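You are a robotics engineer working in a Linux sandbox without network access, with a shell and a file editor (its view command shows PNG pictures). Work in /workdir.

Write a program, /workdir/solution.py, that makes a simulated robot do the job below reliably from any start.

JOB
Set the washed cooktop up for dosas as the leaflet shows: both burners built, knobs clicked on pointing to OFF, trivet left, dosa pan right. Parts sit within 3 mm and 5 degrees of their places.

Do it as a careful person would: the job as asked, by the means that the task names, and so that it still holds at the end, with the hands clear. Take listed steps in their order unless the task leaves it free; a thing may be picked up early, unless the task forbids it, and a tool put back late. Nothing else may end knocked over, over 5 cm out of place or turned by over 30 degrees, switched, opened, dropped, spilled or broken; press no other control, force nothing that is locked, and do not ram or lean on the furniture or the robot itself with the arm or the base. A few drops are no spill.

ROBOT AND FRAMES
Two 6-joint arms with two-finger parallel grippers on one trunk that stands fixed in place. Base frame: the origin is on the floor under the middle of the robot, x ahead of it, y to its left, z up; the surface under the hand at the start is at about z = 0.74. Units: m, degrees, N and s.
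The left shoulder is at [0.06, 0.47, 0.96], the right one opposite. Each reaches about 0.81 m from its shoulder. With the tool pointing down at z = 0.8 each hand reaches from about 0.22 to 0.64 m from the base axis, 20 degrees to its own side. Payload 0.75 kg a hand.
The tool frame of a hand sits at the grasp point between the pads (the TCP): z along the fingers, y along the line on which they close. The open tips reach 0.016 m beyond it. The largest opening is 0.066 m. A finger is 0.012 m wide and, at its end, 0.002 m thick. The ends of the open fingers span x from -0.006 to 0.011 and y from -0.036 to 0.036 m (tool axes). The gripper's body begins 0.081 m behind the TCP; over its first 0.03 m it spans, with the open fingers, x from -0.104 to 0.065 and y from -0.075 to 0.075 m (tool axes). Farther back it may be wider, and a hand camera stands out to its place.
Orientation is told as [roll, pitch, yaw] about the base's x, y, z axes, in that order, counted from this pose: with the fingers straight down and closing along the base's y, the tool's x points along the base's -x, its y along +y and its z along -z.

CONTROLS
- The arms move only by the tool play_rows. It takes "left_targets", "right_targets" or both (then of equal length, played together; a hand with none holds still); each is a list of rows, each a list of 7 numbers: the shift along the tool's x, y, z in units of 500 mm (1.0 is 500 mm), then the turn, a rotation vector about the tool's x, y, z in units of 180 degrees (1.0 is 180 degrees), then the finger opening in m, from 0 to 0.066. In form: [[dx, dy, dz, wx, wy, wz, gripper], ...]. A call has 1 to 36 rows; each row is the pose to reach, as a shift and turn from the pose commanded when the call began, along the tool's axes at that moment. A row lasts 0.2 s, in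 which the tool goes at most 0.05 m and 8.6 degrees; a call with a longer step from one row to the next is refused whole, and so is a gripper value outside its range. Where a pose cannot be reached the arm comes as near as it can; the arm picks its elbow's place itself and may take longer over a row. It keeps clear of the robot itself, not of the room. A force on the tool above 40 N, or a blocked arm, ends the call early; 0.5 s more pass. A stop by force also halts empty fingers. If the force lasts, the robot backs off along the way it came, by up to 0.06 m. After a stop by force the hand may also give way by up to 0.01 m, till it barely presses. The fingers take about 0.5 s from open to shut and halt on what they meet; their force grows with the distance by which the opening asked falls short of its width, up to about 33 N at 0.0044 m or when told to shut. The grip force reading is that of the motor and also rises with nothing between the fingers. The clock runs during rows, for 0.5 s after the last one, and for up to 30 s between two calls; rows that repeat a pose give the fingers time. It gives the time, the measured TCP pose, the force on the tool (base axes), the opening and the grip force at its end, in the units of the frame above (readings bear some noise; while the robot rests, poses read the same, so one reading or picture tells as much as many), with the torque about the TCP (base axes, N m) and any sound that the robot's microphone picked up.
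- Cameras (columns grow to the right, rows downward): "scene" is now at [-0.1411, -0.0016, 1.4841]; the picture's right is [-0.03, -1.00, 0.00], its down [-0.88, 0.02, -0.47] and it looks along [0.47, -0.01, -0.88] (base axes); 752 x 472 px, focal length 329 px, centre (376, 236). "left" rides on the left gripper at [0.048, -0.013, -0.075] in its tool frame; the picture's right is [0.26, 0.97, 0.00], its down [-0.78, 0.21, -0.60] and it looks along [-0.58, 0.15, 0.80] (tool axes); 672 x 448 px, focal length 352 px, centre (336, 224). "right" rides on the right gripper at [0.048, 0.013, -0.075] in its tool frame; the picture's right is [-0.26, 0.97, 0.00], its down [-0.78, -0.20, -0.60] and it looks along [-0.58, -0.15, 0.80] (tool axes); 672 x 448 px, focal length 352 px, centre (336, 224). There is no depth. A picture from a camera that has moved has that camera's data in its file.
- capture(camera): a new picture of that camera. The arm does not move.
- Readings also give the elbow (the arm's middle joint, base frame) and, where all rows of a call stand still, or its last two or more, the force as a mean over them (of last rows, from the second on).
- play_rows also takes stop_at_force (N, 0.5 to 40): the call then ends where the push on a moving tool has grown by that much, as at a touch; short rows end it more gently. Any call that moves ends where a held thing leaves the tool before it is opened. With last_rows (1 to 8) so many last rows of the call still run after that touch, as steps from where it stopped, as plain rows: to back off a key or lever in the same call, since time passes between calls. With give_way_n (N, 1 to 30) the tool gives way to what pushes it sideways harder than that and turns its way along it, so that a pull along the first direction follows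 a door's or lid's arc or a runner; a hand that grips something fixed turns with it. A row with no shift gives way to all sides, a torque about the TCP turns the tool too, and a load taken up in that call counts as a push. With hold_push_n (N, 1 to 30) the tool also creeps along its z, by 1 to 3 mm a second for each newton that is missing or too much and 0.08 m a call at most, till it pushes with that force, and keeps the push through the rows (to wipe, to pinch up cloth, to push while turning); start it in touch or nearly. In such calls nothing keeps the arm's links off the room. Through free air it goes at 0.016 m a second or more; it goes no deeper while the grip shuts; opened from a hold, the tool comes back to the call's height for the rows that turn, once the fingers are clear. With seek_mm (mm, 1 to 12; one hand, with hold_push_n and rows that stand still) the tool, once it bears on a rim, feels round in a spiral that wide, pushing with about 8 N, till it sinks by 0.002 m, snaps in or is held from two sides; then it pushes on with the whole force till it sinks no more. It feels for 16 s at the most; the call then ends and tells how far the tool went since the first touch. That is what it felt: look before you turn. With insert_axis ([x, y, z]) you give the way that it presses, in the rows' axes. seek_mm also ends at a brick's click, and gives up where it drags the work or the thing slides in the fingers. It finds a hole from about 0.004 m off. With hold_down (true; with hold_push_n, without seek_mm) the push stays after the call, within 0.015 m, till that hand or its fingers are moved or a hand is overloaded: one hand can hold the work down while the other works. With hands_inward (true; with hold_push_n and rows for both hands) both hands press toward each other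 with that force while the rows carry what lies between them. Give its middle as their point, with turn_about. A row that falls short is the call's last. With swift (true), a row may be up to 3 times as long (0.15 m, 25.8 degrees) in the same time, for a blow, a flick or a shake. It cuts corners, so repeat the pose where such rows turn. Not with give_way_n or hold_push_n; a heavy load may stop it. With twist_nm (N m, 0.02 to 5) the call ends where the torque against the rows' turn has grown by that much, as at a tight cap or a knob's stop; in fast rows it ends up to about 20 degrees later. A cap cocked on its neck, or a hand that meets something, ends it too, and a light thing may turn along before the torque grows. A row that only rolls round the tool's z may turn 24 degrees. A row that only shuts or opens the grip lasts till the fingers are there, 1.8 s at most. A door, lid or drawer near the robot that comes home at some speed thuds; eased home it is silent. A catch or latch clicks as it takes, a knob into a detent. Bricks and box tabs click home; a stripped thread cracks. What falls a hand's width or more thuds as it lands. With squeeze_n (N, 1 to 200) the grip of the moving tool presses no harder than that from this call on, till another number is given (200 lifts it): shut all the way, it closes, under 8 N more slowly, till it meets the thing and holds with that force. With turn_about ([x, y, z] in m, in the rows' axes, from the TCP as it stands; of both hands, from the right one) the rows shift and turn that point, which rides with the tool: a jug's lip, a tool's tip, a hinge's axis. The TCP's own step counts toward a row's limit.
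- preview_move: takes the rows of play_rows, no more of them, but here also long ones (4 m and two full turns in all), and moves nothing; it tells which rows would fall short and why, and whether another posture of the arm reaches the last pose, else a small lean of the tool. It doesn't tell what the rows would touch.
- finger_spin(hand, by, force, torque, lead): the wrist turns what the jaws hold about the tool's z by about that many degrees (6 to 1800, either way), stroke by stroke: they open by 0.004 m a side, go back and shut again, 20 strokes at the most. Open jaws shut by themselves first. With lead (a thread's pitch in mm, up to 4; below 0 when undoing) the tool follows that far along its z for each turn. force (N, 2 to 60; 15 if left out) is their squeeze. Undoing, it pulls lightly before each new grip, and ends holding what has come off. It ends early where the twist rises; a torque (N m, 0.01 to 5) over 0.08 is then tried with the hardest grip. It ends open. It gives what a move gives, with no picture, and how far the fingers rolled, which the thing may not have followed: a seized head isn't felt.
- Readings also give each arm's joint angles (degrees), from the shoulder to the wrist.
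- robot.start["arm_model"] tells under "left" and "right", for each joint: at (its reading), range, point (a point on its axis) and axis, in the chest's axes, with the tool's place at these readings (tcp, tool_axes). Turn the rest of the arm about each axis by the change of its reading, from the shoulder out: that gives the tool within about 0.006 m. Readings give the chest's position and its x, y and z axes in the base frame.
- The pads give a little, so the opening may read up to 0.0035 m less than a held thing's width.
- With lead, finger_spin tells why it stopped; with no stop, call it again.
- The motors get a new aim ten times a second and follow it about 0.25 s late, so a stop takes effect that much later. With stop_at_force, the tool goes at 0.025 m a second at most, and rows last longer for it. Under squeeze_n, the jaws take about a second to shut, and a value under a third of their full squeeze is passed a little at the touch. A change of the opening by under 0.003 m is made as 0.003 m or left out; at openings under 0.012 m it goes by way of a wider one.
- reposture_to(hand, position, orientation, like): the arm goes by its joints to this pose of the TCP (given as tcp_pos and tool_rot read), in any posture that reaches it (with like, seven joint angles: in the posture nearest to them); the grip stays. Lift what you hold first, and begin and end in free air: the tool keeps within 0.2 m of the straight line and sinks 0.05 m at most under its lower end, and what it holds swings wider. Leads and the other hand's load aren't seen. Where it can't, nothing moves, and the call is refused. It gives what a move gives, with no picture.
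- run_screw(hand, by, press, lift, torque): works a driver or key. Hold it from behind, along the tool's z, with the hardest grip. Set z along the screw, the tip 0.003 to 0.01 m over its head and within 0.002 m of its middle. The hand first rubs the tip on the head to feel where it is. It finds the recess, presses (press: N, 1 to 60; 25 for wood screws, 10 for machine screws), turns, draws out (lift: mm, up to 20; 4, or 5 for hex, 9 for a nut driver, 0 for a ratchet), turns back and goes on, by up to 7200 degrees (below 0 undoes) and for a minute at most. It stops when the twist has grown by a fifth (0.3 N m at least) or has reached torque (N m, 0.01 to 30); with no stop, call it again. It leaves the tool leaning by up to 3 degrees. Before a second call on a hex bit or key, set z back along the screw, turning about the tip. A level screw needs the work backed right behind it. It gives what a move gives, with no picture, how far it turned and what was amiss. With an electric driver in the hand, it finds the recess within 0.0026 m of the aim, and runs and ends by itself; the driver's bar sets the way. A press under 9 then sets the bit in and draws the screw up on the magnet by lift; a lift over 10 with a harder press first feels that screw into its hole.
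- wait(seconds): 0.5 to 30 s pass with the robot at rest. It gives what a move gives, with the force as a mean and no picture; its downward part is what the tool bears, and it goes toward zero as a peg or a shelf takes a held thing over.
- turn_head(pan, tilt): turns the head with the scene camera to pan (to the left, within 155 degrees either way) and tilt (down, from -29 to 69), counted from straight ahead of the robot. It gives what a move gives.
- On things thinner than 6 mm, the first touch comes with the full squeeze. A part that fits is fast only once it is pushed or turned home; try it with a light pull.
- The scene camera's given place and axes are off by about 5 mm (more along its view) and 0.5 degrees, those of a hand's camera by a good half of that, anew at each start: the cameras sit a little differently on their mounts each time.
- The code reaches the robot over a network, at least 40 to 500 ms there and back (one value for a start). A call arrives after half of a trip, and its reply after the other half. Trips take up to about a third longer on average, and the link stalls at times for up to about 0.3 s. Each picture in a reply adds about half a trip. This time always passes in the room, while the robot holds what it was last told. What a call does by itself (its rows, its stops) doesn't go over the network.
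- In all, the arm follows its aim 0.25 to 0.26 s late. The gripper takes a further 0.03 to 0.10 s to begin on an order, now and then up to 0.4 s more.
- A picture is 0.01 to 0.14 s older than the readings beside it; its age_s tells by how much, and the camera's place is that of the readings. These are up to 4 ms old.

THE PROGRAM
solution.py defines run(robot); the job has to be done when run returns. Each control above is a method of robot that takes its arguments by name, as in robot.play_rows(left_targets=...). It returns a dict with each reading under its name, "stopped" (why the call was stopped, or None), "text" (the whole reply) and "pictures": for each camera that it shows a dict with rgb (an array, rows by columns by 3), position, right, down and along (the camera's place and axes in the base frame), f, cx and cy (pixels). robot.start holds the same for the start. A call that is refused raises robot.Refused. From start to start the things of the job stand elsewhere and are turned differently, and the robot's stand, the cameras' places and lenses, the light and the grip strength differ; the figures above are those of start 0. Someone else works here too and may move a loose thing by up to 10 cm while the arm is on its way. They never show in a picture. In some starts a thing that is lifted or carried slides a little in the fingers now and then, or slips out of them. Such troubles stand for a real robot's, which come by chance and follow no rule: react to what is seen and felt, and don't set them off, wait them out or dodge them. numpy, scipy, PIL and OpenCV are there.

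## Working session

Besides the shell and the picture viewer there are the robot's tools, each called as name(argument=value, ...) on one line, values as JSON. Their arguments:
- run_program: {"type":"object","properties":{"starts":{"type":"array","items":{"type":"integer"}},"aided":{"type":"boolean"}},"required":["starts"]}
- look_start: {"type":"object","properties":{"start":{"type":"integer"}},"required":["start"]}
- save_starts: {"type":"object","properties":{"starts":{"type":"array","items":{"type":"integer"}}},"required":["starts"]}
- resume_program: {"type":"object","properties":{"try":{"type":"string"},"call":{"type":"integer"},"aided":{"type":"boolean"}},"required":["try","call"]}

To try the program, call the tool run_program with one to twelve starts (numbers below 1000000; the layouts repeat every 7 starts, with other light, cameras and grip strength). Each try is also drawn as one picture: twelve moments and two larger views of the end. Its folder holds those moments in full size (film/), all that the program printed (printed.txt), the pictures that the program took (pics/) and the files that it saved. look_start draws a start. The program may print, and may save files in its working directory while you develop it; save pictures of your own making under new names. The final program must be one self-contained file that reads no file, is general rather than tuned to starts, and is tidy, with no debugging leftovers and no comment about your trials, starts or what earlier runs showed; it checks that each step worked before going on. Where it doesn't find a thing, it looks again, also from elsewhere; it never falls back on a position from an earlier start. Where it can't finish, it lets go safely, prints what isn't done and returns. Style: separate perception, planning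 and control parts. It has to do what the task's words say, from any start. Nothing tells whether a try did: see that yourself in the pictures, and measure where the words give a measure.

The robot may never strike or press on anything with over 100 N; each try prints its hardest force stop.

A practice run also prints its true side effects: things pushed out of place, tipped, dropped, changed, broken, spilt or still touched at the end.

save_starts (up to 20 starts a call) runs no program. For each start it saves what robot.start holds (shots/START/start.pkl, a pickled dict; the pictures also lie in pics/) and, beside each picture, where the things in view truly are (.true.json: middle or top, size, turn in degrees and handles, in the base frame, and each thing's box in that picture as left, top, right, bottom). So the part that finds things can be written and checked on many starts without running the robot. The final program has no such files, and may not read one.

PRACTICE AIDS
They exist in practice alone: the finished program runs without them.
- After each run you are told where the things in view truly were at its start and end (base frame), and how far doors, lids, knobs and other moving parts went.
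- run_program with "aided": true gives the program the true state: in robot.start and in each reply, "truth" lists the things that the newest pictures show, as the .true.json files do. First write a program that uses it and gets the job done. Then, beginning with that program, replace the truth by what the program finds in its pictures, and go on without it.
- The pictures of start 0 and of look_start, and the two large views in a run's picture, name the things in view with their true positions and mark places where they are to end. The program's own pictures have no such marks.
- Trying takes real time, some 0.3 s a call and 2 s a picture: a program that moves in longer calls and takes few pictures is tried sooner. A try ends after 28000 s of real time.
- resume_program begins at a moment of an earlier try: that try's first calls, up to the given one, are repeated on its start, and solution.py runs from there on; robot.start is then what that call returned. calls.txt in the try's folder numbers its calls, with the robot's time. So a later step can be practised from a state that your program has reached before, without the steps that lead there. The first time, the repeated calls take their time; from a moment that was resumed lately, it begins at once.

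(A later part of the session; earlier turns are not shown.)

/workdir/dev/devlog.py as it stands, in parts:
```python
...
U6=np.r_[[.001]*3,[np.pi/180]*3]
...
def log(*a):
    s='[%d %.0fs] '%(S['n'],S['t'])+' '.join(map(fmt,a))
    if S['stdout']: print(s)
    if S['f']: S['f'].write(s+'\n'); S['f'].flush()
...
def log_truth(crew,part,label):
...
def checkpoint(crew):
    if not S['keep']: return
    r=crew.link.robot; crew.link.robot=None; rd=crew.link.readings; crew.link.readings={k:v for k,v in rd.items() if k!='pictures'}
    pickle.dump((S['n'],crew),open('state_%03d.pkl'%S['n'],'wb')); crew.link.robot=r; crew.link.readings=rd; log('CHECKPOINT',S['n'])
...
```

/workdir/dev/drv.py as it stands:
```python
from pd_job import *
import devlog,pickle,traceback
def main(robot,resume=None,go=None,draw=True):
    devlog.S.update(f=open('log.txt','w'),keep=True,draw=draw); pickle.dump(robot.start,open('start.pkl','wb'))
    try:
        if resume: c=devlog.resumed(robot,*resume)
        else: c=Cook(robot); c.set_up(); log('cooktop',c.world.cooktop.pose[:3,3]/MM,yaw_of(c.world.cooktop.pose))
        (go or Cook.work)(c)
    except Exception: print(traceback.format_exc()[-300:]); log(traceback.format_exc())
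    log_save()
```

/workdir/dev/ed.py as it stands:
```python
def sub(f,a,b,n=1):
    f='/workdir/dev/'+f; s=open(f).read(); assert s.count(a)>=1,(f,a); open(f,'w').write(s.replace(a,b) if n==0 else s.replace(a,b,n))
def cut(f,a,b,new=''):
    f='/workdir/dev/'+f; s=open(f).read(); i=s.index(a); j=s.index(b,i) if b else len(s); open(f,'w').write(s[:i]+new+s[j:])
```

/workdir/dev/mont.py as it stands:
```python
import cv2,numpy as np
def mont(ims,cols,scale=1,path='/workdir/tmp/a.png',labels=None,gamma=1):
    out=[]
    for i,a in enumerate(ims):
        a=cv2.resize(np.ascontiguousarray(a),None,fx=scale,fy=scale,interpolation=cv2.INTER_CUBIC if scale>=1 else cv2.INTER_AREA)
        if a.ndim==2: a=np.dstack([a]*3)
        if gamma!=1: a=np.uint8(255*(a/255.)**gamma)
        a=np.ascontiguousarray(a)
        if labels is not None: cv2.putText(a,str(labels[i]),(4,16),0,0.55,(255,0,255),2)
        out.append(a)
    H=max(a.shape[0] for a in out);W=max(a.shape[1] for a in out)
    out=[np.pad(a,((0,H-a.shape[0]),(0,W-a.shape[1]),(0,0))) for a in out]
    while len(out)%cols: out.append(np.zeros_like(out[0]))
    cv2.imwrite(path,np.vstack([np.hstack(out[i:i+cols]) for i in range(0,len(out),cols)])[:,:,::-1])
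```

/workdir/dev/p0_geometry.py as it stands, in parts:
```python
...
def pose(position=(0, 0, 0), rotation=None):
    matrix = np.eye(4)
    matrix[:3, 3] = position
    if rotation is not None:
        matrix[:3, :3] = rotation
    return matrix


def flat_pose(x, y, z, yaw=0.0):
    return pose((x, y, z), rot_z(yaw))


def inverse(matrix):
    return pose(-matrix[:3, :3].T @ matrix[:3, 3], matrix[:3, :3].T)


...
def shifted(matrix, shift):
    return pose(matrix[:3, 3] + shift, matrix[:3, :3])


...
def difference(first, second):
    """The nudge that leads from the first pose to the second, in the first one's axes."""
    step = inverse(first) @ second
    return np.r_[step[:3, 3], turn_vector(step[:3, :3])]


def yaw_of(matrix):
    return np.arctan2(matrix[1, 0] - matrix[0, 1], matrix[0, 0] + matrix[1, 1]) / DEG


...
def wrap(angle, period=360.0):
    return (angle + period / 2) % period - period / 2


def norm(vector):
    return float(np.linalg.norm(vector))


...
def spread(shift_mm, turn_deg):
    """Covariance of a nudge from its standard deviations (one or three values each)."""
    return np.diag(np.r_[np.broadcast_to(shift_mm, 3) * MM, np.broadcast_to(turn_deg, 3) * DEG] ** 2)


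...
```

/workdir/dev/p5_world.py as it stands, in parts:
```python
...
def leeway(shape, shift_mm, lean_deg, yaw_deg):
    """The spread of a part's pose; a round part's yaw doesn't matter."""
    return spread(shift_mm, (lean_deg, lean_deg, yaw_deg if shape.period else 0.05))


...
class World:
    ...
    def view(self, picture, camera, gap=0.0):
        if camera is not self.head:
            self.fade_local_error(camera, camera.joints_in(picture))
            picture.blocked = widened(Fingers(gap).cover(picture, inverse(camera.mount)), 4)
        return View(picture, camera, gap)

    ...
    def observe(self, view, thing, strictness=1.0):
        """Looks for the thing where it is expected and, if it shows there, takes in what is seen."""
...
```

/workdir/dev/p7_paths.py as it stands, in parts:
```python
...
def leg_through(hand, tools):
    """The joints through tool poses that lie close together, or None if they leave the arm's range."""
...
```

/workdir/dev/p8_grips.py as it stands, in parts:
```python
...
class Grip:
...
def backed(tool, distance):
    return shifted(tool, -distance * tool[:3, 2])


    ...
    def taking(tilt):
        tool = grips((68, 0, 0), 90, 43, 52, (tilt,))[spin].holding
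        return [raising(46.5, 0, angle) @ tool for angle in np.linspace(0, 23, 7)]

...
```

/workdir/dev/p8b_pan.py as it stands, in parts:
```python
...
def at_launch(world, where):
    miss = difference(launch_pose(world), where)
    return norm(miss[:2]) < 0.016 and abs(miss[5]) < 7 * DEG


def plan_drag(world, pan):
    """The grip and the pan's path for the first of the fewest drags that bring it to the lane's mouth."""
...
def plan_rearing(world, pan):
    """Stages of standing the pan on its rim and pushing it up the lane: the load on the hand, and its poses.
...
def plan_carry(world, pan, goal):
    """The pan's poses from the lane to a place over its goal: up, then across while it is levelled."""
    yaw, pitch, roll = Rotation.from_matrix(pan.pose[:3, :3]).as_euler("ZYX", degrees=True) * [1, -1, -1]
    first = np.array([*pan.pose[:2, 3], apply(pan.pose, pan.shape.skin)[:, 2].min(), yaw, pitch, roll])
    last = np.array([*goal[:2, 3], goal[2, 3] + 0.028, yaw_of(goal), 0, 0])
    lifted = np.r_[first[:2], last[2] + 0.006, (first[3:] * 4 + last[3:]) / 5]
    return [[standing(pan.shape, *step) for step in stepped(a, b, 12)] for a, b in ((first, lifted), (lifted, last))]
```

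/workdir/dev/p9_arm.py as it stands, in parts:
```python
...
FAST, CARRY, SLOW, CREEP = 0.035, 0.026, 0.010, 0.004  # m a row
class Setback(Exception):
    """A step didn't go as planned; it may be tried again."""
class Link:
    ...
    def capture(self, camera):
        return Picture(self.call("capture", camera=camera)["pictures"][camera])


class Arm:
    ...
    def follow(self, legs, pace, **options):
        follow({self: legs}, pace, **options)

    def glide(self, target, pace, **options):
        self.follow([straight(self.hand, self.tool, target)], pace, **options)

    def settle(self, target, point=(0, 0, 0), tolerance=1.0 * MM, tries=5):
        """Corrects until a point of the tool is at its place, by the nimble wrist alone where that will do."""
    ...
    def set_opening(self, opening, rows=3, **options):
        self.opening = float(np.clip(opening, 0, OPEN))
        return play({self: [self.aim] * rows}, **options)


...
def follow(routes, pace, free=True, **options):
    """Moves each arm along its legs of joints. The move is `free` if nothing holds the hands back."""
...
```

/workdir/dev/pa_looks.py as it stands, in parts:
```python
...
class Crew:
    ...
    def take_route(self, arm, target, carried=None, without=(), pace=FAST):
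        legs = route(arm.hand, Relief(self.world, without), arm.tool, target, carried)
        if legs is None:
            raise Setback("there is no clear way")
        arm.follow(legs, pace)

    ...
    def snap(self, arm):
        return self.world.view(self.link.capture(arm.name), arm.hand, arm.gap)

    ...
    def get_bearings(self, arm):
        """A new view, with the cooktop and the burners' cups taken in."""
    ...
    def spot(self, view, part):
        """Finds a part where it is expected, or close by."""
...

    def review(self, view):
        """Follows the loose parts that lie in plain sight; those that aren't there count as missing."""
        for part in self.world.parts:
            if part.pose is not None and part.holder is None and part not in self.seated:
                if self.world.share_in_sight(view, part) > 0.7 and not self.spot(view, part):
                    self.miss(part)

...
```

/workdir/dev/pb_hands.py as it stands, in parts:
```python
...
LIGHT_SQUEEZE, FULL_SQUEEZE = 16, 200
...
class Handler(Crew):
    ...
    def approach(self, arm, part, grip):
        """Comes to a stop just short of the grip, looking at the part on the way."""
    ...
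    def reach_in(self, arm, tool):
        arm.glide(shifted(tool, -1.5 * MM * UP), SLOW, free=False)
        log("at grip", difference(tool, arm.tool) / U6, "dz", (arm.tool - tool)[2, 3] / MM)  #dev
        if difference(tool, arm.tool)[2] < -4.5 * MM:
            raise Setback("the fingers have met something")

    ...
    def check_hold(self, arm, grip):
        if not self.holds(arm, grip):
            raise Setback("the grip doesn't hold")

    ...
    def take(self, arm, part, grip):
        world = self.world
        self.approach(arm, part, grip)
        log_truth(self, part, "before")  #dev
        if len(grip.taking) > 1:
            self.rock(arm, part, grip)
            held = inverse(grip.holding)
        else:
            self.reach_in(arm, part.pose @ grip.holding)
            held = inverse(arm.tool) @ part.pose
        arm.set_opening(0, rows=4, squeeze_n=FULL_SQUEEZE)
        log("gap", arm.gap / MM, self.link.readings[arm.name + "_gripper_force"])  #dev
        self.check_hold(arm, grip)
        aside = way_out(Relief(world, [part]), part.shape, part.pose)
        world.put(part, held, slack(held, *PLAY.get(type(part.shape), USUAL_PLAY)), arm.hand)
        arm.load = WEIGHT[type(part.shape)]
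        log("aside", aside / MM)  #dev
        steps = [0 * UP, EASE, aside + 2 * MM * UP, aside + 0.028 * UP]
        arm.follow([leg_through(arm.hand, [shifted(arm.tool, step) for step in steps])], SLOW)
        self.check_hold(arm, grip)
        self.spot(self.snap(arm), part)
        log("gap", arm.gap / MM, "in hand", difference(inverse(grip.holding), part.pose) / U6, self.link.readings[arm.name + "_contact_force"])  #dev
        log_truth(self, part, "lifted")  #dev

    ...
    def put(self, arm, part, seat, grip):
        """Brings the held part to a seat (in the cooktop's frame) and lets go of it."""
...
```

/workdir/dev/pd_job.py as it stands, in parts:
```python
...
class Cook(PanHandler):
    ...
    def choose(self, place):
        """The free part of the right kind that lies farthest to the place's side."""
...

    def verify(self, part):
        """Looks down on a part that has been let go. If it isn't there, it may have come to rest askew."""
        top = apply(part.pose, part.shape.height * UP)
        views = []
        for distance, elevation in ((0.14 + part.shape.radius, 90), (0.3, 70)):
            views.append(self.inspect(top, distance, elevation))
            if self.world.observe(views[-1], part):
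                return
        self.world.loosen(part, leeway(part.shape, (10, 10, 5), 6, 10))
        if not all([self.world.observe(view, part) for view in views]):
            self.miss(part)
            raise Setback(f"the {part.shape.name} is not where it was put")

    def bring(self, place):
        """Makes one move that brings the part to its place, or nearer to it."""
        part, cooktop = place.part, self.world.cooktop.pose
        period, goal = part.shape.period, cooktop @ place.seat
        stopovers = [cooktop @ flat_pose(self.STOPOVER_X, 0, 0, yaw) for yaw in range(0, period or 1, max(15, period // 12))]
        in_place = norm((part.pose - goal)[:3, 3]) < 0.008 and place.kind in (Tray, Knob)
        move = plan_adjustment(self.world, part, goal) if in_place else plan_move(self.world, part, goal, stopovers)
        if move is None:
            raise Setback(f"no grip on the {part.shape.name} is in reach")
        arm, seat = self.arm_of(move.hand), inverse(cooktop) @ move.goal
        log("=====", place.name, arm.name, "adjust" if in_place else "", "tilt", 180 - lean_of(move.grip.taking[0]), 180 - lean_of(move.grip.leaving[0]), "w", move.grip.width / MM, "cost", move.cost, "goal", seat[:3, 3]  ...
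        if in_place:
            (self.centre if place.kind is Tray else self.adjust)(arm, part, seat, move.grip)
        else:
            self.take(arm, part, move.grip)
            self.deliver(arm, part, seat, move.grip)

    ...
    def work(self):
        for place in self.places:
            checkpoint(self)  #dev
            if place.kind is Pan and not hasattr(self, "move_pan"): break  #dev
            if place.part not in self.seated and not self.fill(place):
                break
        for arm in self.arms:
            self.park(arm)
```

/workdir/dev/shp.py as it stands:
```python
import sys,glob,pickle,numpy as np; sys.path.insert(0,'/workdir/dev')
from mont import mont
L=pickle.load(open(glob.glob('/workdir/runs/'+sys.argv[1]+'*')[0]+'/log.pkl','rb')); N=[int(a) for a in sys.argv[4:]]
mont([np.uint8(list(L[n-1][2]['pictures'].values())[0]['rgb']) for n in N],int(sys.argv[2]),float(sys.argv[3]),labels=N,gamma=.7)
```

```bash
cd /workdir/dev; cat > pc_pan.py <<'E'
from pb_hands import *  #dev

# ======================================================================================
# Control 4: moving the pan.
# ======================================================================================

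PAN_SHARES = {"left": 8.9, "right": 6.1}  # N, of its weight


class PanHandler(Handler):
    def expect_pan(self, pan, where, shift_mm=6, turn_deg=3):
        self.world.put(pan, where, spread(shift_mm, turn_deg))

    def drag(self, arm, pan, grip, path):
        """Leads the pan over the table by an ear; where the soft arm lags, it aims farther."""
        self.approach(arm, pan, grip)
        self.reach_in(arm, pan.pose @ grip.holding)
        arm.set_opening(0, rows=6, squeeze_n=LIGHT_SQUEEZE)
        log("ear gap", arm.gap / MM)  #dev
        self.check_hold(arm, grip)
        hold = inverse(path[0]) @ arm.tool
        target = path[-1] @ hold
        arm.follow([leg_through(arm.hand, [step @ hold for step in path])], 1.5 * SLOW, free=False)
        aim = target
        for _ in range(3):
            lag = (target - arm.tool)[:3, 3] * [1, 1, 0]
            log("lag", lag / MM, yaw_of(target @ inverse(arm.tool)), self.link.readings[arm.name + "_contact_force"])  #dev
            if norm(lag) > 6 * MM:
                aim = shifted(aim, 0.8 * lag)
                arm.glide(aim, SLOW, free=False)
        arm.glide(arm.tool, SLOW, free=False)
        end = arm.tool @ inverse(hold)
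        self.world.put(pan, flat_pose(*end[:2, 3], pan.pose[2, 3], yaw_of(end)), leeway(pan.shape, (10, 10, 1), 0.5, 6))
        arm.set_opening(OPEN, squeeze_n=FULL_SQUEEZE)
        arm.glide(backed(arm.tool, 0.06), CARRY)
        self.verify(pan)
        log("wanted", path[-1][:3, 3] / MM, yaw_of(path[-1]), "got", pan.pose[:3, 3] / MM, yaw_of(pan.pose)); log_truth(self, pan, "dragged")  #dev

    def fetch(self, arm, pan):
        """Drags the pan to the mouth of the lane."""
        for _ in range(6):
            if abs(wrap(yaw_of(pan.pose) + 120)) > 90:
                self.world.put(pan, pan.pose @ flat_pose(0, 0, 0, 180), leeway(pan.shape, (3, 3, 1), 0.5, 2))
            if at_launch(self.world, pan.pose):
                return
            plan = plan_drag(self.world, pan)
            if plan is None:
                break
            self.drag(arm, pan, *plan)
        raise Setback("the pan can't be brought within reach of both hands")

    def rear(self, arm, pan):
        """Pinches an ear, stands the pan on its rim and pushes it up the lane."""
        self.approach(arm, pan, EAR_PINCH)
        arm.glide(pan.pose @ EAR_PINCH.taking[0], SLOW, free=False)
        log("at ear", difference(pan.pose @ EAR_PINCH.taking[0], arm.tool) / U6)  #dev
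        arm.set_opening(0, rows=6, squeeze_n=FULL_SQUEEZE)
        log("ear gap", arm.gap / MM)  #dev
        if not 8 * MM < arm.gap < 30 * MM:
            raise Setback("the fingers missed the pan's ear")
        stages, end = plan_rearing(self.world, pan)
        for load, tools in stages:
            arm.load = load
            arm.follow([leg_through(arm.hand, [arm.tool, *tools])], SLOW, free=False)
            log("reared", arm.gap / MM, (arm.tool - tools[-1])[:3, 3] / MM, difference(tools[-1], arm.tool)[3:] / DEG, self.link.readings[arm.name + "_contact_force"])  #dev
            pan.pose = arm.tool @ inverse(EAR_PINCH.holding); self.link.capture("scene"); log_truth(self, pan, "reared")  #dev
            if arm.gap < 2 * MM:
                raise Setback("the pan's ear has slipped out")
        self.expect_pan(pan, arm.tool @ inverse(EAR_PINCH.holding), 8, 4)

    def join(self, arm, pan):
        """Pinches the pan's rim while the other hand holds it up."""
        def stance(back):
            return backed(pan.pose @ RIM_GRIP.holding, back)

        self.world.observe(self.world.view(self.link.capture("scene"), self.world.head), pan)
        arm.opening = OPEN
        self.take_route(arm, stance(FAR))
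        for back in (NEAR, 0.02):
            if not self.spot(self.snap(arm), pan):
                raise Setback("the pan is not where it should stand")
            log_truth(self, pan, "join")  #dev
            arm.opening = RIM_GRIP.opening
            arm.glide(stance(back), SLOW)
        arm.settle(stance(0.02), FINGERTIP, tolerance=1.5 * MM)
        arm.glide(stance(0), SLOW, free=False)
        log("at rim", difference(stance(0), arm.tool) / U6)  #dev
        arm.set_opening(0, rows=4, squeeze_n=FULL_SQUEEZE)
        log("rim gap", arm.gap / MM)  #dev
        self.check_hold(arm, RIM_GRIP)

    def bear(self, pan, path, pace):
        """Moves the pan through these poses with both hands."""
        holds = {arm: inverse(pan.pose) @ arm.tool for arm in self.arms}
        follow({arm: [leg_through(arm.hand, [step @ hold for step in (pan.pose, *path)])] for arm, hold in holds.items()},
               pace, free=False)
        for arm, hold in holds.items(): log("  borne", arm.name, arm.gap / MM, (arm.tool - path[-1] @ hold)[:3, 3] / MM, difference(path[-1] @ hold, arm.tool)[3:] / DEG, self.link.readings[arm.name + "_contact_force"])  #dev
        lag = np.mean([(arm.tool - path[-1] @ hold)[:3, 3] for arm, hold in holds.items()], axis=0)
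        self.expect_pan(pan, shifted(path[-1], lag))
        self.link.capture("scene"); log_truth(self, pan, "borne")  #dev

    def move_pan(self, pan, seat):
        left, right = self.arms
        self.fetch(right, pan)
        checkpoint(self)  #dev
        self.rear(right, pan)
        checkpoint(self)  #dev
        self.join(left, pan)
        checkpoint(self)  #dev
        for arm in self.arms:
            arm.load = PAN_SHARES[arm.name]
        for path in plan_carry(self.world, pan, self.world.cooktop.pose @ seat):
            self.bear(pan, path, SLOW)
        self.spot(self.get_bearings(left), pan); log_truth(self, pan, "hover")  #dev
        checkpoint(self)  #dev
E
python3 - <<'E'
from ed import *
s=open('pd_job.py').read()
i=s.index('    def verify(self, part):'); j=s.index('    def bring(self, place):')
v=s[i:j]; open('pd_job.py','w').write(s[:i]+s[j:])
sub('pa_looks.py','    def review(self, view):',v+'    def review(self, view):')
E
cat > e7.py <<'E'
from drv import *
def go(c):
    place=c.places[-1]; place.part=c.choose(place); c.move_pan(place.part,place.seat)
E
cat > ../solution.py <<'E'
import sys; sys.path.insert(0,'/workdir/dev')
from e7 import *
def run(robot): main(robot,('046_start1',486),go)
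E
```

```text
(no output)
```

resume_program(try="046_start1", call=486, aided=true)

```text
start 1: the program ran to its end; ended at 1219 s after 9 calls; force stops 1, the hardest at 40 N; side effects: none; picture: runs/047_start1/film.png
truly, at the start (base frame, m): burner cup middle [0.344, 0.085, 0.776], turned -83.0 degrees; washed drip tray middle [0.289, 0.223, 0.747], turned -90.0 degrees; brass burner crown middle [0.353, -0.101, 0.748], turned -107.0 degrees; washed pan support middle [0.608, 0.325, 0.755], turned -50.0 degrees; burner cup middle [0.347, -0.003, 0.776], turned -85.0 degrees; washed drip tray middle [0.308, -0.495, 0.747], turned -98.0 degrees; brass burner crown middle [0.241, -0.068, 0.748], turned -107.0 degrees; washed pan support middle [0.329, 0.466, 0.755], turned -42.0 degrees; washed trivet middle [0.339, -0.311, 0.745], turned -91.0 degrees; washed dosa pan middle [0.62, -0.458, 0.753], turned -3.0 degrees; cooktop knob middle [0.235, 0.076, 0.756], turned -50.0 degrees; cooktop knob middle [0.351, -0.191, 0.756], turned -138.0 degrees
truly, at the end (base frame, m): burner cup middle [0.585, 0.085, 0.8], turned -114.0 degrees; washed drip tray middle [0.591, 0.085, 0.832], turned -61.0 degrees; brass burner crown middle [0.584, -0.185, 0.838], turned -106.0 degrees; washed pan support middle [0.584, -0.185, 0.85], turned 45.0 degrees; burner cup middle [0.585, -0.185, 0.8], turned -75.0 degrees; washed drip tray middle [0.583, -0.184, 0.83], turned 60.0 degrees; brass burner crown middle [0.584, 0.085, 0.838], turned 11.0 degrees; washed pan support middle [0.593, 0.087, 0.85], turned 140.0 degrees; washed trivet middle [0.463, -0.01, 0.84], turned -148.0 degrees; washed dosa pan middle [0.62, -0.458, 0.753],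 turned -3.0 degrees; cooktop knob middle [0.419, 0.085, 0.853], turned -91.0 degrees; cooktop knob middle [0.419, -0.185, 0.853], turned -89.0 degrees; leaflet middle [0.849, -0.05, 0.993], turned -90.0 degrees
 "/workdir/dev/pb_hands.py", line 47, in approach
    arm.settle(stance(NEAR), FINGERTIP, tolerance=1.5 * MM)
    ~~~~~~~~~~^^^^^^^^^^^^^^^^^^^^^^^^^^^^^^^^^^^^^^^^^^^^^
  File "/workdir/dev/p9_arm.py", line 125, in settle
    raise Setback("the hand is blocked")
p9_arm.Setback: the hand is blocked
```

```bash
cd /workdir; dev/lg 047 70 190 | sed 's/ z \[[^]]*\]//'
```

```text
p9_arm.Setback: the hand is blocked
```

```bash
cd /workdir/dev; python3 - <<'E'
from ed import *
sub('pd_job.py','''        period, goal = part.shape.period, cooktop @ place.seat
''','''        period, goal = part.shape.period, self.aim_for(place)
''')
sub('pd_job.py','''    def bring(self, place):''','''    def aim_for(self, place):
        """The place's pose. A support has to go down round its tray, so it meets that halfway."""
        goal = self.world.cooktop.pose @ place.seat
        if place.kind is Support:
            tray = next(other.part for other in self.places if other.kind is Tray and other.side == place.side)
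            return shifted(goal, (tray.pose - goal)[:3, 3] * [0.5, 0.5, 0])
        return goal

    def bring(self, place):''')
sub('pd_job.py','''if place.kind is Pan and not hasattr(self, "move_pan"): break''','''if place.kind is Pan: return''')
E
cat > ../solution.py <<'E'
import sys; sys.path.insert(0,'/workdir/dev')
from drv import *
def run(robot): main(robot,draw=False)
E
```

```text
(no output)
```

run_program(starts=[2,3], aided=true)

```text
start 2: the program ran to its end; ended at 1157 s after 498 calls; force stops 0; side effects: none; picture: runs/048_start2/film.png
truly, at the start (base frame, m): burner cup middle [0.385, 0.119, 0.776], turned -100.0 degrees; washed drip tray middle [0.328, 0.26, 0.747], turned -88.0 degrees; brass burner crown middle [0.384, -0.092, 0.748], turned -91.0 degrees; washed pan support middle [0.646, 0.378, 0.755], turned -80.0 degrees; burner cup middle [0.39, 0.034, 0.776], turned -87.0 degrees; washed drip tray middle [0.327, -0.429, 0.747], turned -85.0 degrees; brass burner crown middle [0.261, -0.017, 0.748], turned -84.0 degrees; washed pan support middle [0.396, 0.511, 0.755], turned -36.0 degrees; washed trivet middle [0.314, -0.242, 0.745], turned -110.0 degrees; washed dosa pan middle [0.645, -0.43, 0.753], turned -12.0 degrees; cooktop knob middle [0.3, 0.107, 0.756], turned -21.0 degrees; cooktop knob middle [0.289, -0.121, 0.756], turned -160.0 degrees
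truly, at the end (base frame, m): burner cup middle [0.636, 0.135, 0.8], turned -131.0 degrees; washed drip tray middle [0.637, 0.134, 0.83], turned 58.0 degrees; brass burner crown middle [0.636, -0.135, 0.838], turned -31.0 degrees; washed pan support middle [0.637, -0.134, 0.85], turned -136.0 degrees; burner cup middle [0.635, -0.135, 0.8], turned -67.0 degrees; washed drip tray middle [0.635, -0.135, 0.83], turned -73.0 degrees; brass burner crown middle [0.636, 0.135, 0.838], turned 25.0 degrees; washed pan support middle [0.637, 0.135, 0.85], turned 136.0 degrees; washed trivet middle [0.635, 0.133, 0.866], turned -90.0 degrees; washed dosa pan middle [0.645, -0.43, 0.753], turned -12.0 degrees; cooktop knob middle [0.469, 0.135, 0.853], turned -90.0 degrees; cooktop knob middle [0.469, -0.135, 0.853], turned -93.0 degrees; leaflet middle [0.899, 0.0, 0.993], turned -90.0 degrees

start 3: the program ran to its end; ended at 1240 s after 481 calls; force stops 0; side effects: none; picture: runs/048_start3/film.png
truly, at the start (base frame, m): burner cup middle [0.321, 0.06, 0.776], turned -89.0 degrees; washed drip tray middle [0.28, 0.222, 0.747], turned -91.0 degrees; brass burner crown middle [0.354, -0.118, 0.748], turned -124.0 degrees; washed pan support middle [0.704, 0.391, 0.755], turned -58.0 degrees; burner cup middle [0.351, -0.016, 0.777], turned -91.0 degrees; washed drip tray middle [0.287, -0.525, 0.747], turned -97.0 degrees; brass burner crown middle [0.229, -0.074, 0.748], turned -80.0 degrees; washed pan support middle [0.37, 0.474, 0.755], turned -35.0 degrees; washed trivet middle [0.28, -0.293, 0.745], turned -90.0 degrees; washed dosa pan middle [0.615, -0.484, 0.753], turned -17.0 degrees; cooktop knob middle [0.237, 0.041, 0.756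], turned -27.0 degrees; cooktop knob middle [0.232, -0.176, 0.756], turned -172.0 degrees
truly, at the end (base frame, m): burner cup middle [0.585, 0.085, 0.8], turned -109.0 degrees; washed drip tray middle [0.585, 0.081, 0.83], turned -121.0 degrees; brass burner crown middle [0.586, -0.185, 0.838], turned -125.0 degrees; washed pan support middle [0.585, -0.185, 0.85], turned -45.0 degrees; burner cup middle [0.586, -0.185, 0.8], turned -40.0 degrees; washed drip tray middle [0.586, -0.184, 0.83], turned 75.0 degrees; brass burner crown middle [0.584, 0.085, 0.838], turned 39.0 degrees; washed pan support middle [0.588, 0.081, 0.852], turned 136.0 degrees; washed trivet middle [0.28, -0.293, 0.745], turned -90.0 degrees; washed dosa pan middle [0.615, -0.484, 0.753], turned -17.0 degrees; cooktop knob middle [0.419, 0.085, 0.853], turned -90.0 degrees; cooktop knob middle [0.419, -0.185, 0.853], turned -90.0 degrees
```

```bash
cd /workdir; dev/lq 048_start2; dev/lq 048_start3
```

```text
 #31
[31 76s] ===== left cup left  tilt 30 30 w 57.4 cost 3.15
[52 135s] MISFIT left cup [0.45 0.25 0.05] lean 0.0767 yaw 0 T [636. 135. 800.] yaw -130 tilt 0  #52
[52 135s] ===== right cup right  tilt 30 30 w 57.4 cost 2.51
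[76 190s] MISFIT right cup [ 0.07 -0.57  0.18] lean 0.104 yaw 0 T [ 635. -135.  800.] yaw -67 tilt 0  #76
[76 190s] ===== left tray left  tilt 0 36.1 w 43 cost 4.81
[101 255s] MISFIT left tray [-2.   -0.1   0.28] lean 0.107 yaw 0 T [633. 135. 830.] yaw 59 tilt 0 
[101 255s] ===== left tray left adjust tilt 35 35 w 66 cost 2.89
[117 295s] MISFIT left tray [ 2.67 -1.39  0.33] lean 0.0972 yaw 0 T [638. 133. 830.] yaw 58 tilt 0 
[117 295s] ===== left tray left adjust tilt 35 35 w 66 cost 2.89
[132 332s] MISFIT left tray [ 0.86 -0.55  0.31] lean 0.0466 yaw 0 T [636. 134. 830.] yaw 58 tilt 0  #132
[132 332s] ===== right tray right  tilt 0 36.1 w 43 cost 4.47
[156 391s] MISFIT right tray [-0.23 -3.53  0.21] lean 0.112 yaw 0 T [ 635. -139.  830.] yaw -74 tilt 0 
[156 391s] ===== right tray right adjust tilt 30 30 w 66 cost 2.45
[171 429s] MISFIT right tray [ 0.38 -0.05  0.16] lean 0.178 yaw 0 T [ 635. -135.  830.] yaw -73 tilt 0  #171
[171 429s] ===== left crown left  tilt 30 30 w 56.8 cost 2.43
[193 481s] MISFIT left crown [1.2  0.42 0.56] lean 0.719 yaw 0 T [636. 135. 838.] yaw 25 tilt 0  #193
[193 481s] ===== right crown right  tilt 30 30 w 56.8 cost 2.16
[213 527s] MISFIT right crown [ 1.45 -0.23  0.33] lean 0.903 yaw 0 T [ 636. -135.  838.] yaw -31 tilt 0  #213
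[213 527s] ===== left knob left  tilt 0 0 w 12 cost 0.653
[232 568s] press 16 [-0.19  0.01 -0.68] [1.2, -1.1, 15.0] 
[233 570s]   > heard: snap
[234 571s] press 23 [ 0.23  0.1  -1.47] [4.3, -3.9, 20.1] snap
[241 588s] MISFIT left knob [-0.61 -0.51  0.67] lean 0.57 yaw -0.0862 T [469. 135. 853.] yaw 0 tilt 0  #241
[241 588s] ===== right knob right  tilt 0 0 w 12 cost 0.653
[266 640s] press 16 [-0.78 -0.24 -1.21] [-3.2, -2.8, 11.4] 
[267 641s]   > heard: snap
[268 642s] press 23 [-1.16 -0.85 -2.49] [5.3, 3.5, 19.8] snap
[274 654s] MISFIT right knob [-0.63  0.31  0.77] lean 0.511 yaw -2.73 T [ 469. -135.  853.] yaw -3 tilt 0  #274
[274 654s] ===== right pan support left  tilt 12 12 w 53.5 cost 9.16
[294 699s] ===== right pan support right  tilt 24 24 w 53.5 cost 2.1
[315 747s] MISFIT right pan support [ 1.64 -0.43  0.37] lean 0.0998 yaw -0.621 T [ 637. -134.  850.] yaw -136 tilt 0  #315
[315 747s] ===== left pan support left  tilt 30 30 w 53.5 cost 2.48
[338 803s] MISFIT left pan support [ 0.87 -3.44  0.45] lean 0.148 yaw 0.644 T [638. 133. 850.] yaw 136 tilt 0 
[338 803s] ===== left pan support left  tilt 30 30 w 53.5 cost 2.95
[359 845s] MISFIT left pan support [ 0.74 -1.36  0.53] lean 0.136 yaw 0.854 T [637. 135. 850.] yaw 136 tilt 0  #359
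[359 845s] ===== left trivet right  tilt 16 16 w 17 cost 11.6
[379 891s] ===== left trivet left  tilt 24 24 w 17 cost 3.44
[402 942s] MISFIT left trivet [-0.32  2.6   1.48] lean 0.267 yaw 1.37 T [638. 135. 866.] yaw -88 tilt 0 
[402 942s] ===== left trivet left  tilt 24 24 w 17 cost 2.91
[426 996s] MISFIT left trivet [1.97 1.28 1.36] lean 0.305 yaw 0.0704 T [636. 133. 866.] yaw -90 tilt 0 
[426 996s] ===== left trivet left  tilt 24 24 w 17 cost 2.89
[449 1048s] MISFIT left trivet [1.53 1.32 1.36] lean 0.35 yaw 0.465 T [636. 134. 866.] yaw -89 tilt 0 
[449 1048s] ===== left trivet left  tilt 24 24 w 17 cost 2.86
[474 1103s] MISFIT left trivet [1.78 2.47 1.49] lean 0.223 yaw 0.253 T [637. 133. 866.] yaw -90 tilt 0 
[474 1103s] ===== left trivet left  tilt 24 24 w 17 cost 2.97
[498 1157s] MISFIT left trivet [ 1.92 -0.06  1.45] lean 0.29 yaw 0.119 T [635. 133. 866.] yaw -90 tilt 0  #498
 #33
[33 106s] ===== left cup left  tilt 25 25 w 57.4 cost 2.05
[55 166s] MISFIT left cup [ 0.13 -0.47 -0.04] lean 0.185 yaw 0 T [585.  85. 800.] yaw -109 tilt 0  #55
[55 166s] ===== right cup right  tilt 15 15 w 57.4 cost 1.01
[81 238s] MISFIT right cup [-0.09 -0.32  0.59] lean 0.0539 yaw 0 T [ 585. -185.  800.] yaw -39 tilt 0  #81
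[81 238s] ===== left tray left  tilt 5 32.2 w 43 cost 6.08
[86 253s] MISSING tray [278.82 222.35 740.39]
[86 253s] SETBACK the tray is not where it was
[88 258s] ===== left tray left  tilt 0 32.2 w 43 cost 19.8
[112 323s] MISFIT left tray [ 1.13 -1.15  1.01] lean 0.175 yaw 0 T [586.  84. 830.] yaw -123 tilt 0  #112
[112 323s] ===== right tray right  tilt 0 25.3 w 43 cost 1.55
[137 397s] MISFIT right tray [-2.05 -0.05  0.87] lean 0.669 yaw 0 T [ 583. -185.  830.] yaw 74 tilt 0 
[137 397s] ===== right tray right adjust tilt 15 15 w 66 cost 0.902
[150 428s] MISFIT right tray [0.99 0.7  0.92] lean 0.699 yaw 0 T [ 586. -184.  830.] yaw 75 tilt 0  #150
[150 428s] ===== left crown left  tilt 25 25 w 56.8 cost 3.48
[171 486s] MISFIT left crown [-0.21  0.06  0.53] lean 0.2 yaw 0 T [584.  85. 838.] yaw 39 tilt 0  #171
[171 486s] ===== right crown right  tilt 20 20 w 56.8 cost 3.06
[193 543s] MISFIT right crown [1.15 0.67 1.05] lean 0.282 yaw 0 T [ 586. -185.  838.] yaw -125 tilt 0  #193
[193 543s] ===== left knob left  tilt 8 8 w 12 cost 2.46
[214 595s] press 16 [ 0.4  -0.39 -0.51] [-3.1, 1.8, 13.4] 
[215 597s]   > heard: snap
[216 599s] press 23 [ 0.59  0.32 -1.53] [3.4, -3.8, 22.1] snap
[222 612s] MISFIT left knob [-0.11 -0.02  0.69] lean 0.115 yaw 0.726 T [419.  85. 853.] yaw 0 tilt 0  #222
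[222 612s] ===== right knob right  tilt 20 20 w 42 cost 7.29
[248 686s] MISFIT right knob [-0.53 -0.13  0.76] lean 0.53 yaw -0.164 T [ 419. -185.  854.] yaw 0 tilt 0 
[248 686s] ===== right knob right adjust tilt 0 0 w 12 cost 0.327
[258 706s] press 16 [-0.2  -0.3  -0.99] [-0.9, -0.9, 12.2] 
[259 708s]   > heard: snap
[260 709s] press 23 [-0.4  -0.7  -2.09] [4.8, 1.9, 17.9] snap
[265 720s] MISFIT right knob [-0.65 -0.45  0.17] lean 0.307 yaw 0.0328 T [ 419. -185.  853.] yaw 0 tilt 0  #265
[265 720s] ===== right pan support left  tilt 18 18 w 53.5 cost 7.86
[285 771s] ===== right pan support right  tilt 0 0 w 53.5 cost 0.653
[306 825s] MISFIT right pan support [0.76 0.22 0.08] lean 0.0541 yaw 0.308 T [ 585. -185.  850.] yaw -45 tilt 0  #306
[306 825s] ===== left pan support left  tilt 24 24 w 53.5 cost 2
[327 884s] MISFIT left pan support [-1.92 -2.34  0.48] lean 0.0723 yaw 0.512 T [585.  82. 850.] yaw 135 tilt 0 
[327 884s] ===== left pan support left  tilt 24 24 w 53.5 cost 2.51
[347 932s] MISFIT left pan support [-1.13 -3.38  0.52] lean 0.018 yaw 0.632 T [586.  82. 850.] yaw 136 tilt 0 
[347 932s] ===== left pan support left  tilt 30 30 w 53.5 cost 2.57
[353 946s] SETBACK the grip doesn't hold
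[359 958s] MISFIT left pan support [-7.06 -5.06  0.64] lean 0.168 yaw 2.62 T [584.  76. 850.] yaw 138 tilt 0 
[359 958s] ===== left pan support left  tilt 30 30 w 53.5 cost 2.59
[365 972s] SETBACK the grip doesn't hold
[369 980s] MISFIT left pan support [-6.62 -4.77  0.61] lean 0.0939 yaw 2.48 T [583.  77. 850.] yaw 137 tilt 0 
[369 980s] ===== left pan support left  tilt 30 30 w 53.5 cost 2.53
[376 996s] SETBACK the grip doesn't hold
[380 1004s] MISFIT left pan support [-6.44 -4.55  0.68] lean 0.0819 yaw 2.44 T [583.  78. 850.] yaw 140 tilt 0 
[380 1004s] ===== left pan support left  tilt 30 30 w 53.5 cost 2.52
[388 1022s] STOP play_rows stopped in row 4 (left hand): the held thing left the tool; the commanded pose is now the measured one
[388 1022s] SETBACK the grip doesn't hold
[394 1034s] MISFIT left pan support [-4.99 -5.82  0.75] lean 0.0647 yaw 4.2 T [586.  77. 850.] yaw 139 tilt 0 
[394 1034s] ===== left pan support left  tilt 30 30 w 53.5 cost 2.77
[415 1083s] MISFIT left pan support [ 0.27 -4.65  1.72] lean 0.8 yaw 0.706 T [588.  82. 852.] yaw 136 tilt 1 
[415 1083s] ===== left pan support left  tilt 30 30 w 53.5 cost 2.42
[436 1133s] MISFIT left pan support [-0.47 -4.62  1.67] lean 0.803 yaw 0.89 T [588.  81. 852.] yaw 136 tilt 1 
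[436 1133s] ===== left pan support left  tilt 30 30 w 53.5 cost 2.42
[460 1189s] MISFIT left pan support [ 0.33 -4.82  1.71] lean 0.803 yaw 0.834 T [589.  82. 852.] yaw 136 tilt 1 
[460 1189s] ===== left pan support left  tilt 30 30 w 53.5 cost 2.42
```

```bash
cd /workdir; grep -h "=====\|settle\|down\|hover\|MISFIT\|TRUTH left\|at grip\|gap" runs/048_start3/log.txt | awk '/===== left pan support/{f=1} f' | sed 's/ z \[[^]]*\]//' | cut -c1-150 | head -75
```

```text
[306 825s] ===== left pan support left  tilt 24 24 w 53.5 cost 2 goal [  0.56 134.39   1.  ] -135
[311 841s]   settle [ 0.17 -0.27  0.26 -0.02 -0.32 -0.09]
[312 845s] at grip [ 0.35  0.39  1.04  0.01 -0.14  0.04] dz -1.09
[313 847s] gap 54.2 27.1
[315 850s] gap 54.2 in hand [-1.07 -3.12  1.   -0.46 -0.03 -0.21] [0.5, -0.9, -3.1]
[318 862s] gap 54.2 in hand [-1.05 -3.38  1.   -0.57 -0.04 -0.24] [-0.8, 0.0, -3.3]
[320 866s] INHAND hover true [ 3.07 70.46 12.03] est [ 5.54 72.02 10.99]
[320 866s] TRUTH hover Support [586.  81. 865.] yaw 136 tilt 1 | est-true [-4.13  2.84  1.15] dyaw -0.751 lean 0.108
[320 866s]   settle [-0.29 -0.95  1.04  0.05  0.    0.12]
[321 870s] down [-1.56 -0.6   1.62] [ 0.15 -0.23 -0.28] [-11.1, 10.2, -3.3]
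[322 870s] INHAND down true [ 2.64 71.05 10.65] est [ 5.54 72.02 10.99]
[322 870s] TRUTH down Support [585.  82. 853.] yaw 136 tilt 0 | est-true [-4.42  2.28 -0.3 ] dyaw -0.669 lean 0.317
[327 884s] MISFIT left pan support [-1.92 -2.34  0.48] lean 0.0723 yaw 0.512
[327 884s] TRUTH left Support [585.  82. 850.] yaw 135 tilt 0 | est-true [-3.03  0.33  1.55] dyaw 0.638 lean 0.0955
[327 884s] ===== left pan support left  tilt 24 24 w 53.5 cost 2.51 goal [  0.56 134.38   1.  ] -135
[331 896s]   settle [-2.27  3.82 -2.25  0.23  0.49  0.23]
[332 899s]   settle [ 0.59 -1.17  1.19 -1.11 -0.27 -0.04]
[333 902s] at grip [-2.02  1.35 -0.46 -0.15 -0.42 -0.1 ] dz 1.24
[334 904s] gap 54.8 27.4
[336 907s] gap 54.8 in hand [-0.79 -2.22 -1.3  -0.73 -0.2  -0.54] [5.5, -4.5, -3.4]
[338 910s] gap 54.8 in hand [-0.82 -2.23 -1.28 -0.7  -0.2  -0.55] [-6.2, 5.8, -4.9]
[340 914s] INHAND hover true [ 3.6  71.2  13.53] est [ 5.37 71.85 13.61]
[340 914s] TRUTH hover Support [586.  83. 866.] yaw 135 tilt 1 | est-true [-4.04  2.39  0.65] dyaw 0.145 lean 0.274
[340 914s]   settle [-0.1  -0.03  1.59 -0.14 -0.32 -0.03]
[341 918s] down [ 0.98 -1.59  1.97] [ 0.01 -0.6  -0.19] [4.3, -2.7, -2.1]
[342 918s] INHAND down true [ 3.46 70.79 13.99] est [ 5.37 71.85 13.61]
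[342 918s] TRUTH down Support [587.  81. 852.] yaw 136 tilt 0 | est-true [-3.99  2.9   1.  ] dyaw -0.664 lean 0.536
[347 932s] MISFIT left pan support [-1.13 -3.38  0.52] lean 0.018 yaw 0.632
[347 932s] TRUTH left Support [586.  82. 850.] yaw 136 tilt 0 | est-true [-2.74  0.72  1.55] dyaw -0.201 lean 0.073
[347 932s] ===== left pan support left  tilt 30 30 w 53.5 cost 2.57 goal [  0.56 134.39   1.  ] -135
[351 940s]   settle [ 0.39  1.36  1.72  0.41  0.18 -0.09]
[352 944s] at grip [ 0.13  0.6   1.41  0.02  0.23 -0.04] dz -1.15
[353 946s] gap 22 26.9
[359 958s] MISFIT left pan support [-7.06 -5.06  0.64] lean 0.168 yaw 2.62
[359 958s] TRUTH left Support [584.  76. 850.] yaw 138 tilt 0 | est-true [-3.8   1.43  1.35] dyaw -0.2 lean 0.105
[359 958s] ===== left pan support left  tilt 30 30 w 53.5 cost 2.59 goal [  0.56 134.38   1.  ] -135
[363 966s]   settle [-0.54  0.9   0.96  0.28  0.07 -0.05]
[364 970s] at grip [-0.78 -0.24 -0.34 -0.03 -0.2  -0.18] dz -0.0942
[365 972s] gap 22 27.6
[369 980s] MISFIT left pan support [-6.62 -4.77  0.61] lean 0.0939 yaw 2.48
[369 980s] TRUTH left Support [583.  77. 850.] yaw 137 tilt 0 | est-true [-2.68  0.97  1.39] dyaw 0.665 lean 0.0142
[369 980s] ===== left pan support left  tilt 30 30 w 53.5 cost 2.53 goal [  0.56 134.39   1.  ] -135
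[373 988s]   settle [ 1.5  -0.62  3.51 -0.37 -0.45  0.2 ]
[374 990s]   settle [ 0.35  0.15  3.01 -0.05 -0.06  0.03]
[375 994s] at grip [ 0.46 -1.63  0.76  0.28  0.37 -0.17] dz -0.429
[376 996s] gap 22 26.9
[380 1004s] MISFIT left pan support [-6.44 -4.55  0.68] lean 0.0819 yaw 2.44
[380 1004s] TRUTH left Support [583.  78. 850.] yaw 140 tilt 0 | est-true [-2.96  0.31  1.41] dyaw -2.37 lean 0.0235
[380 1004s] ===== left pan support left  tilt 30 30 w 53.5 cost 2.52 goal [  0.56 134.38   1.  ] -135
[384 1012s]   settle [ 1.73 -0.51 -2.38  0.37  0.33 -0.07]
[385 1014s]   settle [-1.67  0.97  0.13  0.24  0.33  0.  ]
[386 1017s]   settle [-0.92  0.88  0.76  0.2   0.06 -0.09]
[387 1020s] at grip [-1.39  0.1   1.84  0.03 -0.3   0.2 ] dz -2.29
[388 1022s] gap 22 26.7
[394 1034s] MISFIT left pan support [-4.99 -5.82  0.75] lean 0.0647 yaw 4.2
[394 1034s] TRUTH left Support [586.  77. 850.] yaw 139 tilt 0 | est-true [-4.8   4.04  1.4 ] dyaw 0.553 lean 0.0466
[394 1034s] ===== left pan support left  tilt 30 30 w 53.5 cost 2.77 goal [  0.56 134.38   1.  ] -135
[398 1045s]   settle [ 2.46 -0.86  1.68 -0.35 -0.33  0.25]
[399 1048s]   settle [-0.28  1.06  0.73  0.26  0.47  0.01]
[400 1052s] at grip [-3.88 -0.97  0.79  0.1  -0.48 -0.08] dz 1.25
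[401 1053s] gap 54.5 27.3
[403 1057s] gap 54.5 in hand [-0.9  -4.67 -0.49 -0.97  0.   -0.21] [8.4, -7.5, -1.9]
[405 1060s] gap 54.5 in hand [-0.91 -4.65 -0.5  -0.91 -0.   -0.21] [-4.8, 3.9, -4.6]
[407 1063s] INHAND hover true [ 5.09 70.49 11.64] est [ 6.99 71.89 12.02]
[407 1063s] TRUTH hover Support [587.  83. 865.] yaw 136 tilt 0 | est-true [-4.87  6.04 -0.02] dyaw -0.417 lean 0.229
[407 1063s]   settle [ 0.89  0.76  0.35 -0.04  0.16  0.22]
[408 1066s]   settle [-0.43  0.06  0.1  -0.05  0.48  0.06]
[409 1069s] down [ 4.38 -3.01  4.81] [-0.13 -1.14 -0.24] [6.4, -7.3, 1.8]
[410 1069s] INHAND down true [ 5.79 70.76 11.73] est [ 6.99 71.89 12.02]
[410 1069s] TRUTH down Support [590.  80. 855.] yaw 136 tilt 1 | est-true [-4.64  5.44  0.4 ] dyaw -0.364 lean 1.06
[415 1083s] MISFIT left pan support [ 0.27 -4.65  1.72] lean 0.8 yaw 0.706
[415 1083s] TRUTH left Support [588.  82. 852.] yaw 136 tilt 1 | est-true [-3.66  3.92  0.33] dyaw 0.0672 lean 0.846
[415 1083s] ===== left pan support left  tilt 30 30 w 53.5 cost 2.42 goal [  0.56 134.38   1.  ] -135
[419 1095s]   settle [ 1.06  0.4   1.41 -0.13 -0.21  0.11]
[420 1099s] at grip [-1.36  0.99  1.72 -0.13 -0.36  0.06] dz -0.831
```

```bash
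cd /workdir; grep -h "  fit" runs/048_start3/log.txt | grep "^\[\(31[0-9]\|32[0-7]\|33[5-9]\|34[0-7]\|40[3-7]\) " | cut -c1-170; python3 dev/shp.py 048_start3 3 0.6 318 320 327 338 340 407
```

```text
[311 841s]   fit left pan support  OK sup 0.725 len 454 sur 0.854 [ 0.18 -0.15 -0.15  0.    0.06 -0.03] sd [0.04 0.08 0.06 0.04 0.04 0.04]
[315 850s]   fit left pan support held OK sup 0.778 len 266 sur 2.23 [-1.48 -2.93 -0.08 -0.32 -0.03 -0.26] sd [0.04 0.18 0.14 0.06 0.07 0.08]
[318 862s]   fit left cooktop  BAD sup 0.428 len 51 sur 0.422 [-0.03  0.13 -0.18  0.03  0.04 -0.01] sd [0.43 0.26 0.34 0.09 0.12 0.15]
[318 862s]   fit left burner crown  OK sup 0.628 len 493 sur 1.46 [ 0.07  0.4  -0.67 -0.05  0.44  0.02] sd [0.05 0.12 0.12 0.17 0.18 0.17]
[318 862s]   fit left pan support held OK sup 0.76 len 266 sur 0.28 [ 0.02 -0.26 -0.   -0.12 -0.   -0.04] sd [0.04 0.16 0.13 0.06 0.07 0.08]
[320 866s]   fit left cooktop  BAD sup 0.389 len 64 sur 0.77 [ 0.14 -0.08  0.02  0.04 -0.01 -0.05] sd [0.39 0.15 0.29 0.1  0.13 0.14]
[320 866s]   fit left burner crown  OK sup 0.57 len 482 sur 1.01 [-0.09  0.12 -0.24 -0.06  0.05 -0.  ] sd [0.05 0.11 0.09 0.14 0.14 0.17]
[320 866s]   fit left pan support held OK sup 0.787 len 265 sur 0.34 [ 0.03 -0.02  0.08  0.06  0.07  0.03] sd [0.04 0.15 0.13 0.06 0.07 0.09]
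[327 884s]   fit left cooktop  OK sup 0.705 len 129 sur 1.26 [-0.28  0.17 -0.65  0.02  0.08  0.02] sd [0.22 0.24 0.33 0.1  0.1  0.08]
[327 884s]   fit left burner crown  OK sup 0.624 len 318 sur 1.09 [-0.05 -0.2   0.36 -0.04 -0.01 -0.  ] sd [0.07 0.07 0.31 0.21 0.21 0.11]
[327 884s]   fit left pan support  OK sup 0.853 len 660 sur 1.21 [ 1.89  1.52  0.58  0.03 -0.07  0.51] sd [0.04 0.05 0.08 0.09 0.07 0.05]
[336 907s]   fit left pan support held OK sup 0.766 len 275 sur 1.6 [-2.21 -0.55  0.07 -0.31 -0.1  -0.38] sd [0.04 0.17 0.13 0.06 0.06 0.08]
[338 910s]   fit left cooktop  BAD sup 0.483 len 44 sur 1.39 [ 0.42  0.23  0.4  -0.   -0.11  0.02] sd [0.39 0.25 0.3  0.08 0.11 0.13]
[338 910s]   fit left burner crown  OK sup 0.628 len 495 sur 1.36 [-0.51 -0.32 -0.05 -0.    0.15 -0.05] sd [0.05 0.1  0.11 0.14 0.14 0.15]
[338 910s]   fit left pan support held OK sup 0.77 len 275 sur 0.1 [-0.03 -0.01  0.02  0.04  0.   -0.02] sd [0.04 0.17 0.13 0.06 0.06 0.08]
[340 914s]   fit left cooktop  BAD sup 0.357 len 65 sur 0.934 [ 0.23  0.06  0.22 -0.01 -0.06 -0.  ] sd [0.36 0.16 0.27 0.1  0.11 0.13]
[340 914s]   fit left burner crown  OK sup 0.56 len 458 sur 0.824 [-0.17  0.03 -0.19 -0.02  0.03 -0.01] sd [0.05 0.11 0.1  0.12 0.13 0.15]
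[340 914s]   fit left pan support held OK sup 0.792 len 275 sur 0.344 [0.01 0.02 0.04 0.08 0.05 0.05] sd [0.04 0.15 0.11 0.05 0.06 0.09]
[347 932s]   fit left cooktop  OK sup 0.718 len 126 sur 0.855 [-0.2  -0.17 -0.3  -0.02  0.06  0.02] sd [0.23 0.25 0.34 0.11 0.1  0.08]
[347 932s]   fit left burner crown  OK sup 0.625 len 325 sur 0.932 [-0.12 -0.01  0.31 -0.01  0.01 -0.01] sd [0.06 0.07 0.28 0.17 0.17 0.11]
[347 932s]   fit left pan support  OK sup 0.851 len 644 sur 1.34 [1.1  2.56 0.62 0.   0.02 0.63] sd [0.04 0.05 0.08 0.08 0.07 0.04]
[403 1057s]   fit left pan support held OK sup 0.712 len 274 sur 0.57 [ 0.14 -0.69  0.61 -0.48 -0.13 -0.2 ] sd [0.04 0.18 0.12 0.06 0.06 0.09]
[405 1060s]   fit left cooktop  BAD sup 0.462 len 39 sur 1.38 [ 0.38  0.15  0.46  0.   -0.13  0.01] sd [0.41 0.21 0.3  0.08 0.11 0.13]
[405 1060s]   fit left burner crown  OK sup 0.549 len 493 sur 0.982 [-0.33 -0.23 -0.2  -0.04  0.06 -0.03] sd [0.05 0.1  0.1  0.13 0.13 0.15]
[405 1060s]   fit left pan support held OK sup 0.73 len 274 sur 0.043 [-0.01  0.02 -0.01  0.06 -0.    0.01] sd [0.04 0.18 0.11 0.06 0.06 0.08]
[407 1063s]   fit left cooktop  BAD sup 0.3 len 51 sur 1.14 [ 0.17  0.07  0.34 -0.05 -0.09  0.04] sd [0.38 0.18 0.26 0.1  0.11 0.13]
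[407 1063s]   fit left burner crown  OK sup 0.566 len 469 sur 0.685 [-0.01  0.06 -0.11 -0.04  0.06  0.  ] sd [0.05 0.1  0.09 0.11 0.11 0.15]
[407 1063s]   fit left pan support held OK sup 0.743 len 275 sur 0.169 [ 0.02 -0.    0.06  0.02  0.03 -0.02] sd [0.04 0.16 0.11 0.05 0.05 0.08]
```

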